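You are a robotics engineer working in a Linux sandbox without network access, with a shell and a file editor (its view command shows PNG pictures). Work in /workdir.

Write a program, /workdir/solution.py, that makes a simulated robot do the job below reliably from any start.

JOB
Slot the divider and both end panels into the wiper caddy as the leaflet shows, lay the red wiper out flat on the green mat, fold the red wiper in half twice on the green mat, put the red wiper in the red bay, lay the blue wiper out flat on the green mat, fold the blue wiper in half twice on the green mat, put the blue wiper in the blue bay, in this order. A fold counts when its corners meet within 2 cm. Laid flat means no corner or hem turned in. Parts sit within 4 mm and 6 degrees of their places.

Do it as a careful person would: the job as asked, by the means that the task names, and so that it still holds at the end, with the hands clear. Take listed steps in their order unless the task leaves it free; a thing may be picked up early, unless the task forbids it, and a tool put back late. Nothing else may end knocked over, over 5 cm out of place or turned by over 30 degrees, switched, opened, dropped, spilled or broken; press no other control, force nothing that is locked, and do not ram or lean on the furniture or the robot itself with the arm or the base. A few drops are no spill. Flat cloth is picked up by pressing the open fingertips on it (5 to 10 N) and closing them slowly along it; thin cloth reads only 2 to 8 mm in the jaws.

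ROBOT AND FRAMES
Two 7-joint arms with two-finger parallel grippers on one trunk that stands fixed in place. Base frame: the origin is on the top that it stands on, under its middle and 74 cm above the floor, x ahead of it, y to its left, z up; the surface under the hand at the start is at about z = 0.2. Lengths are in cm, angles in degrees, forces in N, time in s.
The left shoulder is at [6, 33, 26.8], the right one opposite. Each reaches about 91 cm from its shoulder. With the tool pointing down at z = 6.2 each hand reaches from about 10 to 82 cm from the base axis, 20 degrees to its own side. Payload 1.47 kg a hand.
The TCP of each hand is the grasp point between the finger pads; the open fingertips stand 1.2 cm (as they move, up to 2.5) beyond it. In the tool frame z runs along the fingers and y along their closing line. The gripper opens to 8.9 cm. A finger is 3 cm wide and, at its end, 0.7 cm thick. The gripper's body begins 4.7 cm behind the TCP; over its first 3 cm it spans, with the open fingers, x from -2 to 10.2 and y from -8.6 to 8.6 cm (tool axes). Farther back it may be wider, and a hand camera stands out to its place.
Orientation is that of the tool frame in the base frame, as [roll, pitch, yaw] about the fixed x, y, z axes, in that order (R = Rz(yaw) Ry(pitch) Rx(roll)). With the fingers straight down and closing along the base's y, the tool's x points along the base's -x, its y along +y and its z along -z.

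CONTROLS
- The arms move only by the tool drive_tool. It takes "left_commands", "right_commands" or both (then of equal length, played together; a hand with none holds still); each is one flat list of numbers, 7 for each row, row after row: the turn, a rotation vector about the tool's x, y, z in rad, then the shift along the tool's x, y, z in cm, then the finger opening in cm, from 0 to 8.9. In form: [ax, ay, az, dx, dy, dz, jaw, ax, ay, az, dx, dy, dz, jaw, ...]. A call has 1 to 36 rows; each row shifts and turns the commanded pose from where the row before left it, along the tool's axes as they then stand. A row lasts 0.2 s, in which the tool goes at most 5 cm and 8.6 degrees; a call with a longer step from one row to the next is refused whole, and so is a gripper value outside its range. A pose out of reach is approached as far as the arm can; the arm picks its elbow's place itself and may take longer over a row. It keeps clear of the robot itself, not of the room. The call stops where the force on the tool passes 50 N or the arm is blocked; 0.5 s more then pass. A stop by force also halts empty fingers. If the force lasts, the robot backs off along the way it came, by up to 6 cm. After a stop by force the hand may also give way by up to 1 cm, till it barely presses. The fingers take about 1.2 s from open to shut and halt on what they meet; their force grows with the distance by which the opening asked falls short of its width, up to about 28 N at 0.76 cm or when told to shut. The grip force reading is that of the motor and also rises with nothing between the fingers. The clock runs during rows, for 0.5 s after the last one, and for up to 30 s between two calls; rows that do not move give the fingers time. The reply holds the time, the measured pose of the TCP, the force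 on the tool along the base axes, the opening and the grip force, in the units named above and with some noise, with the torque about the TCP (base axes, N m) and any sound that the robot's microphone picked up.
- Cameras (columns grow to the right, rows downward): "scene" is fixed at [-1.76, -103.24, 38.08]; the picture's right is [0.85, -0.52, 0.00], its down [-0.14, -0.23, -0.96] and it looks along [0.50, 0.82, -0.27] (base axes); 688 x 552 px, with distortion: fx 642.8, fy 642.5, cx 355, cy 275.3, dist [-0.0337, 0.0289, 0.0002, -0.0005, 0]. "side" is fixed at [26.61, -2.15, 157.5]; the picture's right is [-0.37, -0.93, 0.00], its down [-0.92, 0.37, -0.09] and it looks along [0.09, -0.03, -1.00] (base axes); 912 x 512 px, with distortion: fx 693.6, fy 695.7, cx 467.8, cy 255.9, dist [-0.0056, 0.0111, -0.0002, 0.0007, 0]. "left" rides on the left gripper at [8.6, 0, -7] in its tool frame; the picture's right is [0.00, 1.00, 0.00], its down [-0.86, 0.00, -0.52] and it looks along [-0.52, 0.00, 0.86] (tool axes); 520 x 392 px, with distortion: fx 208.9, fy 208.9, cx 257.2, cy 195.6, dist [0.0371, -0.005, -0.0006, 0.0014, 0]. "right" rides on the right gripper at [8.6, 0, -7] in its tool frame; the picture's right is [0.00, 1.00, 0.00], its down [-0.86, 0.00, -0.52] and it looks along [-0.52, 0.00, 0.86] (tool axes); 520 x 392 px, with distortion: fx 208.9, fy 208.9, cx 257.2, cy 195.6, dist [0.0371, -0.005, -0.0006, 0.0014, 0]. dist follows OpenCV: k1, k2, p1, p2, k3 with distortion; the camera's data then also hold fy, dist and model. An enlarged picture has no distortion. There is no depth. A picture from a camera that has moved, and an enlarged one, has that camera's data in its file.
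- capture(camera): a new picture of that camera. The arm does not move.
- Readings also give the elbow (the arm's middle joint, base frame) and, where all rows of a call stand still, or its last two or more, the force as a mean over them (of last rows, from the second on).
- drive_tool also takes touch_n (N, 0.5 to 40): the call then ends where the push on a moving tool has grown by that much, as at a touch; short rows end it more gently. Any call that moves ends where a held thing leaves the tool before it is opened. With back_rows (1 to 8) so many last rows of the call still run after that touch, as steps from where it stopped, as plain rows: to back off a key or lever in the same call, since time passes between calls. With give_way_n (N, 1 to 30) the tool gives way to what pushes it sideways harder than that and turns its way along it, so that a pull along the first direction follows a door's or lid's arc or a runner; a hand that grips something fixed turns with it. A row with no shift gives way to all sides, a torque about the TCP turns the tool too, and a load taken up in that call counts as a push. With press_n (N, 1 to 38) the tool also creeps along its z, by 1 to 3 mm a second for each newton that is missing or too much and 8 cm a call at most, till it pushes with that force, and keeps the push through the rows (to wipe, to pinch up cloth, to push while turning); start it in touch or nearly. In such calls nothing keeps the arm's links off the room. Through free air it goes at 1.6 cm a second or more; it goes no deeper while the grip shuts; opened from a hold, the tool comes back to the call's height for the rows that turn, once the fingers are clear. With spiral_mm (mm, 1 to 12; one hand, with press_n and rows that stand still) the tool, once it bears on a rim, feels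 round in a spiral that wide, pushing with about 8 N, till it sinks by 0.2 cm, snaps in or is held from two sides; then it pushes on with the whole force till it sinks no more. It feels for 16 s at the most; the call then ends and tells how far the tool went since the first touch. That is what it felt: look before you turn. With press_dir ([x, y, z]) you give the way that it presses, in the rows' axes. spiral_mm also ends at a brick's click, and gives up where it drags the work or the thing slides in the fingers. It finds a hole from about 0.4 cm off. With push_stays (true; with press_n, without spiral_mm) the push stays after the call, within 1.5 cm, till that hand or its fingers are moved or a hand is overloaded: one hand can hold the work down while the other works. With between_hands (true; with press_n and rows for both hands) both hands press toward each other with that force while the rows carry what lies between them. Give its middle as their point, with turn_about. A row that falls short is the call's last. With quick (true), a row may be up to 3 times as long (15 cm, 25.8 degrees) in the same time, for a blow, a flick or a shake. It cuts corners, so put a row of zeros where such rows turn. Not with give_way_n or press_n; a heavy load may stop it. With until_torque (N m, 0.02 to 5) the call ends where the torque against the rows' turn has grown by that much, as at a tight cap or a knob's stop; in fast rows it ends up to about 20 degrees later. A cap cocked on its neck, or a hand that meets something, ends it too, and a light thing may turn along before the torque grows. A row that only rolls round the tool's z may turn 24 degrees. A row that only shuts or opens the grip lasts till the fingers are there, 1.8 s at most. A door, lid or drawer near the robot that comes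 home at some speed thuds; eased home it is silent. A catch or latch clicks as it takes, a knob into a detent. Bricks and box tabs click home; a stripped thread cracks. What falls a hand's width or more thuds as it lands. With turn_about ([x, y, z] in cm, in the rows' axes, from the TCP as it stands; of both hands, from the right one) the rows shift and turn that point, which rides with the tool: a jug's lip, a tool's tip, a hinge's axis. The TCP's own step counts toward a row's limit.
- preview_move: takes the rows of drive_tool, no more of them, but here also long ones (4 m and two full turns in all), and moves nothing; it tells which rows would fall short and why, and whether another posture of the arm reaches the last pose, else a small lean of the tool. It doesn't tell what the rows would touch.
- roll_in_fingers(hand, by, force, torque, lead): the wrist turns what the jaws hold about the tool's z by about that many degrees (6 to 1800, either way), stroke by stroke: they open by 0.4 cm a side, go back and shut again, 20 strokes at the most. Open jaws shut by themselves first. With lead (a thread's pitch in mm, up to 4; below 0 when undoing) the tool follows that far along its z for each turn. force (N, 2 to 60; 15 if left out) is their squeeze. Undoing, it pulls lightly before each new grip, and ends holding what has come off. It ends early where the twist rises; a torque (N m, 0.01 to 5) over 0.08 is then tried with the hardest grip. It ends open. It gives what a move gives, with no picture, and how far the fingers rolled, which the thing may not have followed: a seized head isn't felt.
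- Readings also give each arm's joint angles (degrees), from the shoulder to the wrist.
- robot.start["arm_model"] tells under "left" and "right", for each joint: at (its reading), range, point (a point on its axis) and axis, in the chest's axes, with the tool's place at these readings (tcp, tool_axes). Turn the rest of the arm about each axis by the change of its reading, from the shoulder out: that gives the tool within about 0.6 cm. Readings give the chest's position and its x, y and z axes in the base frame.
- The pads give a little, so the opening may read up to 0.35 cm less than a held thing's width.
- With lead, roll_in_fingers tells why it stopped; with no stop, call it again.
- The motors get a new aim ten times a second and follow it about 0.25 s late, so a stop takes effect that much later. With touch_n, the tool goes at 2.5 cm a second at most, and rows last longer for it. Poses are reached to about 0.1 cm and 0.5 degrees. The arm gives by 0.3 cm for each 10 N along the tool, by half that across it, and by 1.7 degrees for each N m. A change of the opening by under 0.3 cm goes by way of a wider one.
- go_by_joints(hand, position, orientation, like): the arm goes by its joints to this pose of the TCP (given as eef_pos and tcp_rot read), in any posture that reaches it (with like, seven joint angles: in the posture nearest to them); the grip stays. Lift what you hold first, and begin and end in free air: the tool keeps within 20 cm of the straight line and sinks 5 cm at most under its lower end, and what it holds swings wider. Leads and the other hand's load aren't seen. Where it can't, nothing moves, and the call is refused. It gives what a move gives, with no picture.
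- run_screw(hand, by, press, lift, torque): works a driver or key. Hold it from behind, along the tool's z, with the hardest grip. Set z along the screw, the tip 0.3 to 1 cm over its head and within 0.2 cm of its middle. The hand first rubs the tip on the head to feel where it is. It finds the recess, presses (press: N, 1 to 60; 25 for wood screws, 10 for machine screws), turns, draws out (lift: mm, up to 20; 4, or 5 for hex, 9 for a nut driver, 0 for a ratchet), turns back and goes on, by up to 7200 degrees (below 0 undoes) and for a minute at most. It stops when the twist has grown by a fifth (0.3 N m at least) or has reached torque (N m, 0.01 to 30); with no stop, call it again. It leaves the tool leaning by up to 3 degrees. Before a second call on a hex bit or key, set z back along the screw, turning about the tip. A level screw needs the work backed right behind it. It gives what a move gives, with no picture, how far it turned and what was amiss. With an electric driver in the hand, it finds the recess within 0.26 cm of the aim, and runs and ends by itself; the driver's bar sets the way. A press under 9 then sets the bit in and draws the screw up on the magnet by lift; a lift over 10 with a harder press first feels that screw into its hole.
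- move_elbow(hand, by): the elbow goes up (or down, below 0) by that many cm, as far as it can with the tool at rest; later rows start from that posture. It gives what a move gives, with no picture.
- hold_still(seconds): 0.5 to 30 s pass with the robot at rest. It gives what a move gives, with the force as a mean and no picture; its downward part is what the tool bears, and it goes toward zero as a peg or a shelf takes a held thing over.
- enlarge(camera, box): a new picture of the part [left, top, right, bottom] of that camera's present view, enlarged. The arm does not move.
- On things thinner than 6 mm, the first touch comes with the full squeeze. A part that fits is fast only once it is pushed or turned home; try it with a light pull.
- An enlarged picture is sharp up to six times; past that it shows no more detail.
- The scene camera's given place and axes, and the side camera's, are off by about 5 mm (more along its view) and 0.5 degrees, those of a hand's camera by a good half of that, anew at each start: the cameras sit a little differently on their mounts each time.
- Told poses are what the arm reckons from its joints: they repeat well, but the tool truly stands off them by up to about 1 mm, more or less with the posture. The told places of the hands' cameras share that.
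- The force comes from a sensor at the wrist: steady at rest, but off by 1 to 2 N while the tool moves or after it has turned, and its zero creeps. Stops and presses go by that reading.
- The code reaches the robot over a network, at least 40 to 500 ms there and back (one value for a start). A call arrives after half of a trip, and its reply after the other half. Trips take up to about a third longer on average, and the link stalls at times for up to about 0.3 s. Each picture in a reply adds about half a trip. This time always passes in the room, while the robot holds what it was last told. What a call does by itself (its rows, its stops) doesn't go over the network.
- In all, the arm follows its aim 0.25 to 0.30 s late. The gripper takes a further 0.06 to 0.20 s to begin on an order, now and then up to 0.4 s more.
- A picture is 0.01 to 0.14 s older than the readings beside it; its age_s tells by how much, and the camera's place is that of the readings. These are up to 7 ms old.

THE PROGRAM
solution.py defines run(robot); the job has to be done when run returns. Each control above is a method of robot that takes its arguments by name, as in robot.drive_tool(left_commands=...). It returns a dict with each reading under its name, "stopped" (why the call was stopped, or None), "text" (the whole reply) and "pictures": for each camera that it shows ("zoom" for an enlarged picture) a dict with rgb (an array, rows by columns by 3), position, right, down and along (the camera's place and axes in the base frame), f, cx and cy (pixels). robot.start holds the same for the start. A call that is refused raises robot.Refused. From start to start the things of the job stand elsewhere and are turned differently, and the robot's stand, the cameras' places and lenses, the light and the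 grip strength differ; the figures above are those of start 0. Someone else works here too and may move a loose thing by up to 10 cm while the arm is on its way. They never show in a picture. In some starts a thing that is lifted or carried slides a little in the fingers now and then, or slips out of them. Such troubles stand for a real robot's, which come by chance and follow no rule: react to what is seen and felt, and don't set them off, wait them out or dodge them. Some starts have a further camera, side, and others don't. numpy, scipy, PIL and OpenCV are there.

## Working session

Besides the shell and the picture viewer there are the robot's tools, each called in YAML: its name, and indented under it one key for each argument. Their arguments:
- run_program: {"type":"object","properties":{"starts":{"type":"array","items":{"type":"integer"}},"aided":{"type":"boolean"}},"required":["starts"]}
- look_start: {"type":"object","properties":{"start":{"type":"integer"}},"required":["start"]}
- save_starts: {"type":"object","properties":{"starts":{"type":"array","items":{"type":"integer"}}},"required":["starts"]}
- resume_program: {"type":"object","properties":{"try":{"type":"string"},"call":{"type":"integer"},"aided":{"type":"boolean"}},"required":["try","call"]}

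Start 0 reads:
t: 0.0
left_eef_pos: [37.79, 10.21, 33.73]
left_tcp_rot: [-180.0, 0.0, -180.0]
left_force: [0.0, 0.0, 0.0]
left_moment: [0.0, 0.0, 0.0]
left_opening: 8.88
left_grip_force: 0.0
left_joint angles: [50.1, -17.4, -12.2, 116.3, -3.7, 80.8, -140.9]
left_elbow: [4.38, 36.7, 56.29]
right_eef_pos: [41.49, -20.45, 25.72]
right_tcp_rot: [180.0, 0.0, -179.9]
right_force: [0.0, 0.0, 0.0]
right_moment: [0.0, 0.0, 0.0]
right_opening: 8.88
right_grip_force: 0.1
right_joint angles: [65.5, -25.6, -39.7, 130.7, -17.0, 70.3, -145.5]
right_elbow: [5.31, -42.6, 54.99]
chest position: [-0.01, 0.02, 26.8]
chest axes: [[1.0, 0.0004, 0.0], [-0.0004, 1.0, 0.0], [0.0, 0.0, 1.0]]
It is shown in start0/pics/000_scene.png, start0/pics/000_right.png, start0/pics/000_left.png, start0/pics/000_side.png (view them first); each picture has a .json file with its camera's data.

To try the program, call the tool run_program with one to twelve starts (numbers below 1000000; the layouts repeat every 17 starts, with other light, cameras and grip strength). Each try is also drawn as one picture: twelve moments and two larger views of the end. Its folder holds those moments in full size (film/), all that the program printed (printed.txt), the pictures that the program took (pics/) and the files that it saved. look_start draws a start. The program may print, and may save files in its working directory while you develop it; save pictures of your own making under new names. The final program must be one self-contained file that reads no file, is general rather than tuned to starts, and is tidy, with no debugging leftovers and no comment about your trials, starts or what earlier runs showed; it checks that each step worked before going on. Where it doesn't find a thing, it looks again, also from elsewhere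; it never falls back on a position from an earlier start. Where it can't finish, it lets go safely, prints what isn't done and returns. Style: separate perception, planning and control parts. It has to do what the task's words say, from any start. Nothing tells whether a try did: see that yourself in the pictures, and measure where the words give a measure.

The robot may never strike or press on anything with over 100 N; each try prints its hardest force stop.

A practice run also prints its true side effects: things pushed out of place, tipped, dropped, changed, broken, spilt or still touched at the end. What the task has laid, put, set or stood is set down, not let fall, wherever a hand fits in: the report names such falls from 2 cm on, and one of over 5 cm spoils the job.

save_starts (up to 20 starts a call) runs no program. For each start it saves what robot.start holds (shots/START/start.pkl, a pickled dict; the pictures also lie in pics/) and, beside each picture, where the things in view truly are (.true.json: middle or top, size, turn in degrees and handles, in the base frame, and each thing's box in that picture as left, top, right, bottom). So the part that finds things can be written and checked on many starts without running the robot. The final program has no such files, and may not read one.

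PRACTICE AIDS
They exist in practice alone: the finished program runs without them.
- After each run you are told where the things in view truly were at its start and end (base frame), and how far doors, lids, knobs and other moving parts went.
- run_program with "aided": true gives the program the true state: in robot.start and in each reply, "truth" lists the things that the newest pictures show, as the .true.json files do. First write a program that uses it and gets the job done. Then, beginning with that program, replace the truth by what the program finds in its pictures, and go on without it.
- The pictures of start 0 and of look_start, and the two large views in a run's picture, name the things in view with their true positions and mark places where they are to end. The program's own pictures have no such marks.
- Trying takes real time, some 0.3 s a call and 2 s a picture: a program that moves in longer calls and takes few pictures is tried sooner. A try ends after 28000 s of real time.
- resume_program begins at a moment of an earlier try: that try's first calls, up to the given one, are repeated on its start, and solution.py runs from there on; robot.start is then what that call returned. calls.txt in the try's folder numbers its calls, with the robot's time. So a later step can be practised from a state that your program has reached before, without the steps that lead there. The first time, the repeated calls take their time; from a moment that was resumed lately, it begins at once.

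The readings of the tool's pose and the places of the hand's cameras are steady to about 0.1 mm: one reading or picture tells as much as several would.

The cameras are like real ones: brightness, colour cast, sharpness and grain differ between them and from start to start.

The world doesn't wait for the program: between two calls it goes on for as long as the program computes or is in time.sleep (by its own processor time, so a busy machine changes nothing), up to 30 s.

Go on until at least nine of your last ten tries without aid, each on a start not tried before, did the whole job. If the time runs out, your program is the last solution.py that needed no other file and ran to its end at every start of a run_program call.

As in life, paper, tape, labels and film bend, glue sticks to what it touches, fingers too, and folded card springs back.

```bash
cd /workdir; ls -laR . | head -60; nproc; free -g; python3 -V; python3 -c "import cv2, scipy, numpy; print(cv2.__version__, scipy.__version__, numpy.__version__)"; pip list 2>/dev/null | head -100
```

```text
.:
total 16
drwxr-xr-x  4 agent agent 4096 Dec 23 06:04 .
drwxr-xr-x 22 root  root  4096 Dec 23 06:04 ..
drwxr-xr-x  2 agent agent 4096 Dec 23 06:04 pics
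drwxr-xr-x  3 agent agent 4096 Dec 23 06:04 start0

./pics:
total 8
drwxr-xr-x 2 agent agent 4096 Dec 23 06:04 .
drwxr-xr-x 4 agent agent 4096 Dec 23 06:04 ..

./start0:
total 12
drwxr-xr-x 3 agent agent 4096 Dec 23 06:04 .
drwxr-xr-x 4 agent agent 4096 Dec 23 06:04 ..
drwxr-xr-x 2 agent agent 4096 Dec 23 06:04 pics

./start0/pics:
total 1596
drwxr-xr-x 2 agent agent   4096 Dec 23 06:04 .
drwxr-xr-x 3 agent agent   4096 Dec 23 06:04 ..
-rw-r--r-- 1 agent agent    267 Jan  1  1970 000_left.json
-rw-r--r-- 1 agent agent 248710 Jan  1  1970 000_left.png
-rw-r--r-- 1 agent agent    272 Jan  1  1970 000_right.json
-rw-r--r-- 1 agent agent 262867 Jan  1  1970 000_right.png
-rw-r--r-- 1 agent agent    274 Jan  1  1970 000_scene.json
-rw-r--r-- 1 agent agent 513182 Jan  1  1970 000_scene.png
-rw-r--r-- 1 agent agent    274 Jan  1  1970 000_side.json
-rw-r--r-- 1 agent agent 573629 Jan  1  1970 000_side.png
2
               total        used        free      shared  buff/cache   available
Mem:               3           0           3           0           0           3
Swap:              0           0           0
Python 3.13.15
4.12.0 1.16.1 2.3.5
```

View /workdir/start0/pics/000_scene.png

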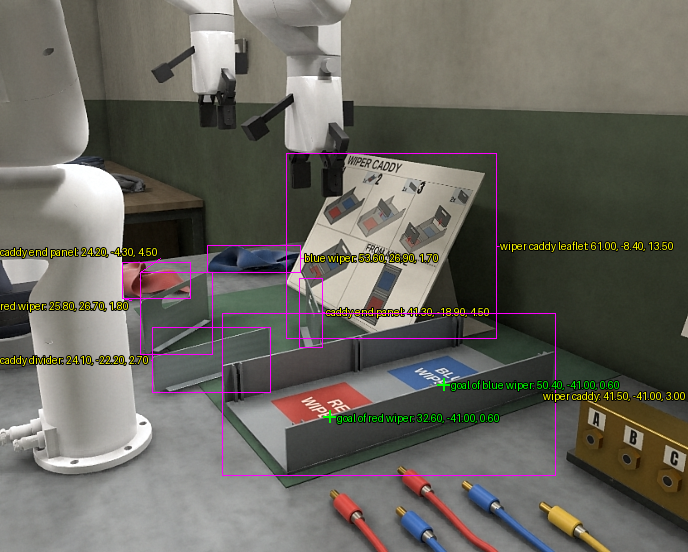

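View /workdir/start0/pics/000_side.png

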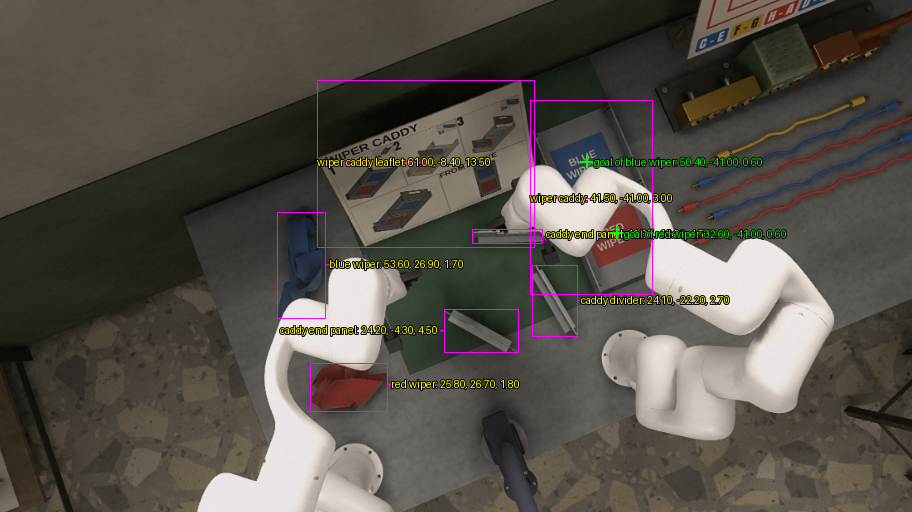

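View /workdir/start0/pics/000_left.png

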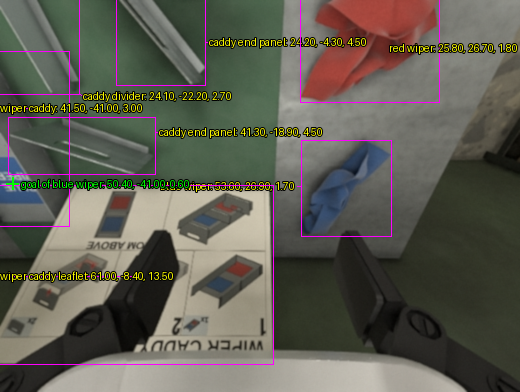

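View /workdir/start0/pics/000_right.png

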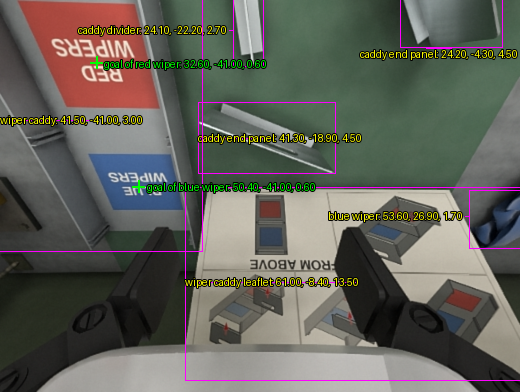

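save_starts:
  starts: [0,1,2,3,4,5,6,7,8,9,10,11,12,13,14,15,16]

```text
shots/0: start.pkl, pics/000_scene.true.json, pics/000_right.true.json, pics/000_left.true.json, pics/000_side.true.json
shots/1: start.pkl, pics/000_scene.true.json, pics/000_right.true.json, pics/000_left.true.json, pics/000_side.true.json
shots/2: start.pkl, pics/000_scene.true.json, pics/000_right.true.json, pics/000_left.true.json, pics/000_side.true.json
shots/3: start.pkl, pics/000_scene.true.json, pics/000_right.true.json, pics/000_left.true.json, pics/000_side.true.json
shots/4: start.pkl, pics/000_scene.true.json, pics/000_right.true.json, pics/000_left.true.json, pics/000_side.true.json
shots/5: start.pkl, pics/000_scene.true.json, pics/000_right.true.json, pics/000_left.true.json, pics/000_side.true.json
shots/6: start.pkl, pics/000_scene.true.json, pics/000_right.true.json, pics/000_left.true.json, pics/000_side.true.json
shots/7: start.pkl, pics/000_scene.true.json, pics/000_right.true.json, pics/000_left.true.json, pics/000_side.true.json
shots/8: start.pkl, pics/000_scene.true.json, pics/000_right.true.json, pics/000_left.true.json, pics/000_side.true.json
shots/9: start.pkl, pics/000_scene.true.json, pics/000_right.true.json, pics/000_left.true.json, pics/000_side.true.json
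shots/10: start.pkl, pics/000_scene.true.json, pics/000_right.true.json, pics/000_left.true.json, pics/000_side.true.json
shots/11: start.pkl, pics/000_scene.true.json, pics/000_right.true.json, pics/000_left.true.json, pics/000_side.true.json
shots/12: start.pkl, pics/000_scene.true.json, pics/000_right.true.json, pics/000_left.true.json, pics/000_side.true.json
shots/13: start.pkl, pics/000_scene.true.json, pics/000_right.true.json, pics/000_left.true.json, pics/000_side.true.json
shots/14: start.pkl, pics/000_scene.true.json, pics/000_right.true.json, pics/000_left.true.json, pics/000_side.true.json
shots/15: start.pkl, pics/000_scene.true.json, pics/000_right.true.json, pics/000_left.true.json, pics/000_side.true.json
shots/16: start.pkl, pics/000_scene.true.json, pics/000_right.true.json, pics/000_left.true.json, pics/000_side.true.json
```

```bash
cd /workdir; cat start0/pics/*.json; ls -R shots | head -40
```

```text
{"position": [29.13, 10.2, 40.8], "right": [-0.0015, 1.0, 0.0002], "down": [0.8559, 0.0012, 0.5172], "along": [0.5172, 0.001, -0.8559], "f": 208.9, "cx": 257.2, "cy": 195.6, "fy": 208.9, "dist": [0.0371, -0.005, -0.0006, 0.0014, 0], "model": "radial", "age_s": 0.045}{"position": [32.87, -20.42, 32.78], "right": [-0.0026, 1.0, -0.0002], "down": [0.8555, 0.0023, 0.5178], "along": [0.5178, 0.0012, -0.8555], "f": 208.9, "cx": 257.2, "cy": 195.6, "fy": 208.9, "dist": [0.0371, -0.005, -0.0006, 0.0014, 0], "model": "radial", "age_s": 0.022}{"position": [-1.76, -103.24, 38.08], "right": [0.8538, -0.5206, 0.0], "down": [-0.1384, -0.227, -0.964], "along": [0.5019, 0.8231, -0.2658], "f": 642.8, "cx": 355.0, "cy": 275.3, "fy": 642.5, "dist": [-0.0337, 0.0289, 0.0002, -0.0005, 0], "model": "radial", "age_s": 0.115}{"position": [26.61, -2.15, 157.5], "right": [-0.3724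, -0.9281, 0.0], "down": [-0.924, 0.3708, -0.0931], "along": [0.0864, -0.0347, -0.9957], "f": 693.6, "cx": 467.8, "cy": 255.9, "fy": 695.7, "dist": [-0.0056, 0.0111, -0.0002, 0.0007, 0], "model": "radial", "age_s": 0.109}shots:
0
1
10
11
12
13
14
15
16
2
3
4
5
6
7
8
9

shots/0:
pics
start.pkl

shots/0/pics:
000_left.json
000_left.png
000_left.true.json
000_right.json
000_right.png
000_right.true.json
000_scene.json
000_scene.png
000_scene.true.json
000_side.json
000_side.png
000_side.true.json

shots/1:
pics
start.pkl
```

```bash
cd /workdir; cat shots/0/pics/000_side.true.json; echo; python3 -c "
import pickle,pprint
s=pickle.load(open('shots/0/start.pkl','rb'))
for k,v in s.items():
    if k=='pictures':
        for c,p in v.items(): print(c,{a:(b if a!='rgb' else b.shape) for a,b in p.items()})
    else: print(k, ':', pprint.pformat(v,width=200))
"
```

```text
{"time_s": 0.0, "things": [{"name": "caddy end panel", "centre": [24.2, -4.3, 4.5], "size": [17.8, 2.8, 8.5], "yaw": -141.0, "tilt": 0, "foot_top_z": [0.2, 8.7], "box": [444, 309, 518, 352]}, {"name": "caddy divider", "centre": [24.1, -22.2, 2.7], "size": [17.8, 2.8, 5.0], "yaw": 8.0, "tilt": 0, "foot_top_z": [0.2, 5.2], "box": [532, 265, 577, 336]}, {"name": "caddy end panel", "centre": [41.3, -18.9, 4.5], "size": [17.8, 2.8, 8.5], "yaw": -111.0, "tilt": 0, "foot_top_z": [0.2, 8.7], "box": [472, 229, 542, 243]}, {"name": "red wiper", "centre": [25.8, 26.7, 1.8], "corners": [[21.0, 34.7, 0.4], [22.5, 18.9, 1.3], [33.6, 17.7, 0.1], [24.3, 36.8, 0.1]], "top_z": 4.9, "own_corners": [[33.6, 17.7, 0.1], [29.2, 27.1, 0.1], [24.3, 36.8, 0.1], [23.5, 18.6, 0.6]], "lies_open": 0.24, "box": [310, 363, 387, 411]}, {"name": "green mat", "top": [47.3, -19.0, 0.2], "size": [65.0, 51.6], "yaw": 90.0}, {"name": "red bay", "top":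 [32.6, -41.0, 0.6], "size": [17.6, 17.2], "yaw": 90.0}, {"name": "blue wiper", "centre": [53.6, 26.9, 1.7], "corners": [[41.1, 30.8, 1.8], [62.9, 21.3, 0.7], [63.9, 26.7, 1.2], [44.2, 37.1, 0.1]], "top_z": 6.1, "own_corners": [[60.3, 21.1, 0.1], [55.9, 27.6, 0.1], [44.2, 37.1, 0.1], [54.5, 22.0, 2.5]], "lies_open": 0.24, "box": [277, 212, 325, 318]}, {"name": "blue bay", "top": [50.4, -41.0, 0.6], "size": [17.6, 17.2], "yaw": 90.0}, {"name": "wiper caddy leaflet", "centre": [61.0, -8.4, 13.5], "size": [42.0, 19.3, 26.5], "yaw": -91.0, "tilt": 0, "foot_top_z": [0.2, 26.7], "box": [317, 80, 534, 247]}, {"name": "wiper caddy", "centre": [41.5, -41.0, 3.0], "size": [18.6, 39.0, 5.5], "yaw": -90.0, "tilt": 0, "foot_top_z": [0.2, 5.7], "box": [530, 100, 652, 294]}]}
stopped : None
text : ('t: 0.0\n'
 'left_eef_pos: [37.79, 10.21, 33.73]\n'
 'left_tcp_rot: [-180.0, 0.0, -180.0]\n'
 'left_force: [0.0, 0.0, 0.0]\n'
 'left_moment: [0.0, 0.0, 0.0]\n'
 'left_opening: 8.88\n'
 'left_grip_force: 0.0\n'
 'left_joint angles: [50.1, -17.4, -12.2, 116.3, -3.7, 80.8, -140.9]\n'
 'left_elbow: [4.38, 36.7, 56.29]\n'
 'right_eef_pos: [41.49, -20.45, 25.72]\n'
 'right_tcp_rot: [180.0, 0.0, -179.9]\n'
 'right_force: [0.0, 0.0, 0.0]\n'
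 'right_moment: [0.0, 0.0, 0.0]\n'
 'right_opening: 8.88\n'
 'right_grip_force: 0.1\n'
 'right_joint angles: [65.5, -25.6, -39.7, 130.7, -17.0, 70.3, -145.5]\n'
 'right_elbow: [5.31, -42.6, 54.99]\n'
 'chest position: [-0.01, 0.02, 26.8]\n'
 'chest axes: [[1.0, 0.0004, 0.0], [-0.0004, 1.0, 0.0], [0.0, 0.0, 1.0]]')
t : 0.0
left_eef_pos : [37.79, 10.21, 33.73]
left_tcp_rot : [-180.0, 0.0, -180.0]
left_force : [0.0, 0.0, 0.0]
left_moment : [0.0, 0.0, 0.0]
left_opening : 8.88
left_grip_force : 0.0
left_joint angles : [50.1, -17.4, -12.2, 116.3, -3.7, 80.8, -140.9]
left_elbow : [4.38, 36.7, 56.29]
right_eef_pos : [41.49, -20.45, 25.72]
right_tcp_rot : [180.0, 0.0, -179.9]
right_force : [0.0, 0.0, 0.0]
right_moment : [0.0, 0.0, 0.0]
right_opening : 8.88
right_grip_force : 0.1
right_joint angles : [65.5, -25.6, -39.7, 130.7, -17.0, 70.3, -145.5]
right_elbow : [5.31, -42.6, 54.99]
chest position : [-0.01, 0.02, 26.8]
chest axes : [[1.0, 0.0004, 0.0], [-0.0004, 1.0, 0.0], [0.0, 0.0, 1.0]]
scene {'position': array([  -1.76, -103.24,   38.08]), 'right': array([ 0.8538, -0.5206,  0.    ]), 'down': array([-0.1384, -0.227 , -0.964 ]), 'along': array([ 0.5019,  0.8231, -0.2658]), 'f': 642.8, 'cx': 355.0, 'cy': 275.3, 'fy': 642.5, 'dist': array([-0.0337,  0.0289,  0.0002, -0.0005,  0.    ]), 'model': 'radial', 'age_s': 0.115, 'rgb': (552, 688, 3)}
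right {'position': array([ 32.87, -20.42,  32.78]), 'right': array([-2.6e-03,  1.0e+00, -2.0e-04]), 'down': array([0.8555, 0.0023, 0.5178]), 'along': array([ 0.5178,  0.0012, -0.8555]), 'f': 208.9, 'cx': 257.2, 'cy': 195.6, 'fy': 208.9, 'dist': array([ 0.0371, -0.005 , -0.0006,  0.0014,  0.    ]), 'model': 'radial', 'age_s': 0.022, 'rgb': (392, 520, 3)}
left {'position': array([29.13, 10.2 , 40.8 ]), 'right': array([-1.5e-03,  1.0e+00,  2.0e-04]), 'down': array([0.8559, 0.0012, 0.5172]), 'along': array([ 0.5172,  0.001 , -0.8559]), 'f': 208.9, 'cx': 257.2, 'cy': 195.6, 'fy': 208.9, 'dist': array([ 0.0371, -0.005 , -0.0006,  0.0014,  0.    ]), 'model': 'radial', 'age_s': 0.045, 'rgb': (392, 520, 3)}
side {'position': array([ 26.61,  -2.15, 157.5 ]), 'right': array([-0.3724, -0.9281,  0.    ]), 'down': array([-0.924 ,  0.3708, -0.0931]), 'along': array([ 0.0864, -0.0347, -0.9957]), 'f': 693.6, 'cx': 467.8, 'cy': 255.9, 'fy': 695.7, 'dist': array([-0.0056,  0.0111, -0.0002,  0.0007,  0.    ]), 'model': 'radial', 'age_s': 0.109, 'rgb': (512, 912, 3)}
arm_model : {'left': {'at': [50.12, -17.4, -12.19, 116.3, -3.67, 80.76, -140.93],
          'axis': [[0.0, 0.0, -1.0], [0.7674, 0.6411, 0.0], [0.1917, -0.2294, -0.9543], [0.621, 0.7813, -0.0631], [-0.7663, 0.622, 0.1608], [0.6302, 0.7764, 0.0], [0.0001, -0.0001, 1.0]],
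          'point': [[6.0, 33.0, 0.0], [6.0, 33.0, 0.0], [0.38, 39.72, 27.96], [4.37, 36.68, 29.5], [31.9, 14.97, 31.63], [31.9, 14.97, 31.63], [37.8, 10.18, 21.92]],
          'range': [[-175.0, 175.0], [-116.0, 118.0], [-175.0, 175.0], [-3.0, 181.0], [-175.0, 175.0], [-95.0, 178.0], [-175.0, 175.0]],
          'slides': [False, False, False, False, False, False, False],
          'tcp': [37.8, 10.19, 6.94],
          'tool_axes': [[-1.0, 0.0, 0.0001], [0.0, 1.0, 0.0001], [-0.0001, 0.0001, -1.0]]},
 'right': {'at': [65.45, -25.58, -39.71, 130.73, -17.04, 70.31, -145.55],
           'axis': [[0.0, 0.0, 1.0], [-0.9096, 0.4155, 0.0], [-0.1794, -0.3927, 0.902], [-0.4603, 0.8438, 0.2758], [0.7759, 0.5333, -0.337], [-0.5665, 0.8241, 0.0], [0.0, 0.0, -1.0]],
           'point': [[6.0, -33.0, 0.0], [6.0, -33.0, 0.0], [0.74, -44.51, 26.43], [5.31, -42.59, 28.18], [35.23, -24.78, 23.61], [35.23, -24.78, 23.61], [41.49, -20.47, 13.91]],
           'range': [[-175.0, 175.0], [-116.0, 118.0], [-175.0, 175.0], [-3.0, 181.0], [-175.0, 175.0], [-95.0, 178.0], [-175.0, 175.0]],
           'slides': [False, False, False, False, False, False, False],
           'tcp': [41.49, -20.47, -1.07],
           'tool_axes': [[-1.0, -0.0009, 0.0], [-0.0009, 1.0, 0.0], [0.0, 0.0, -1.0]]}}
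```

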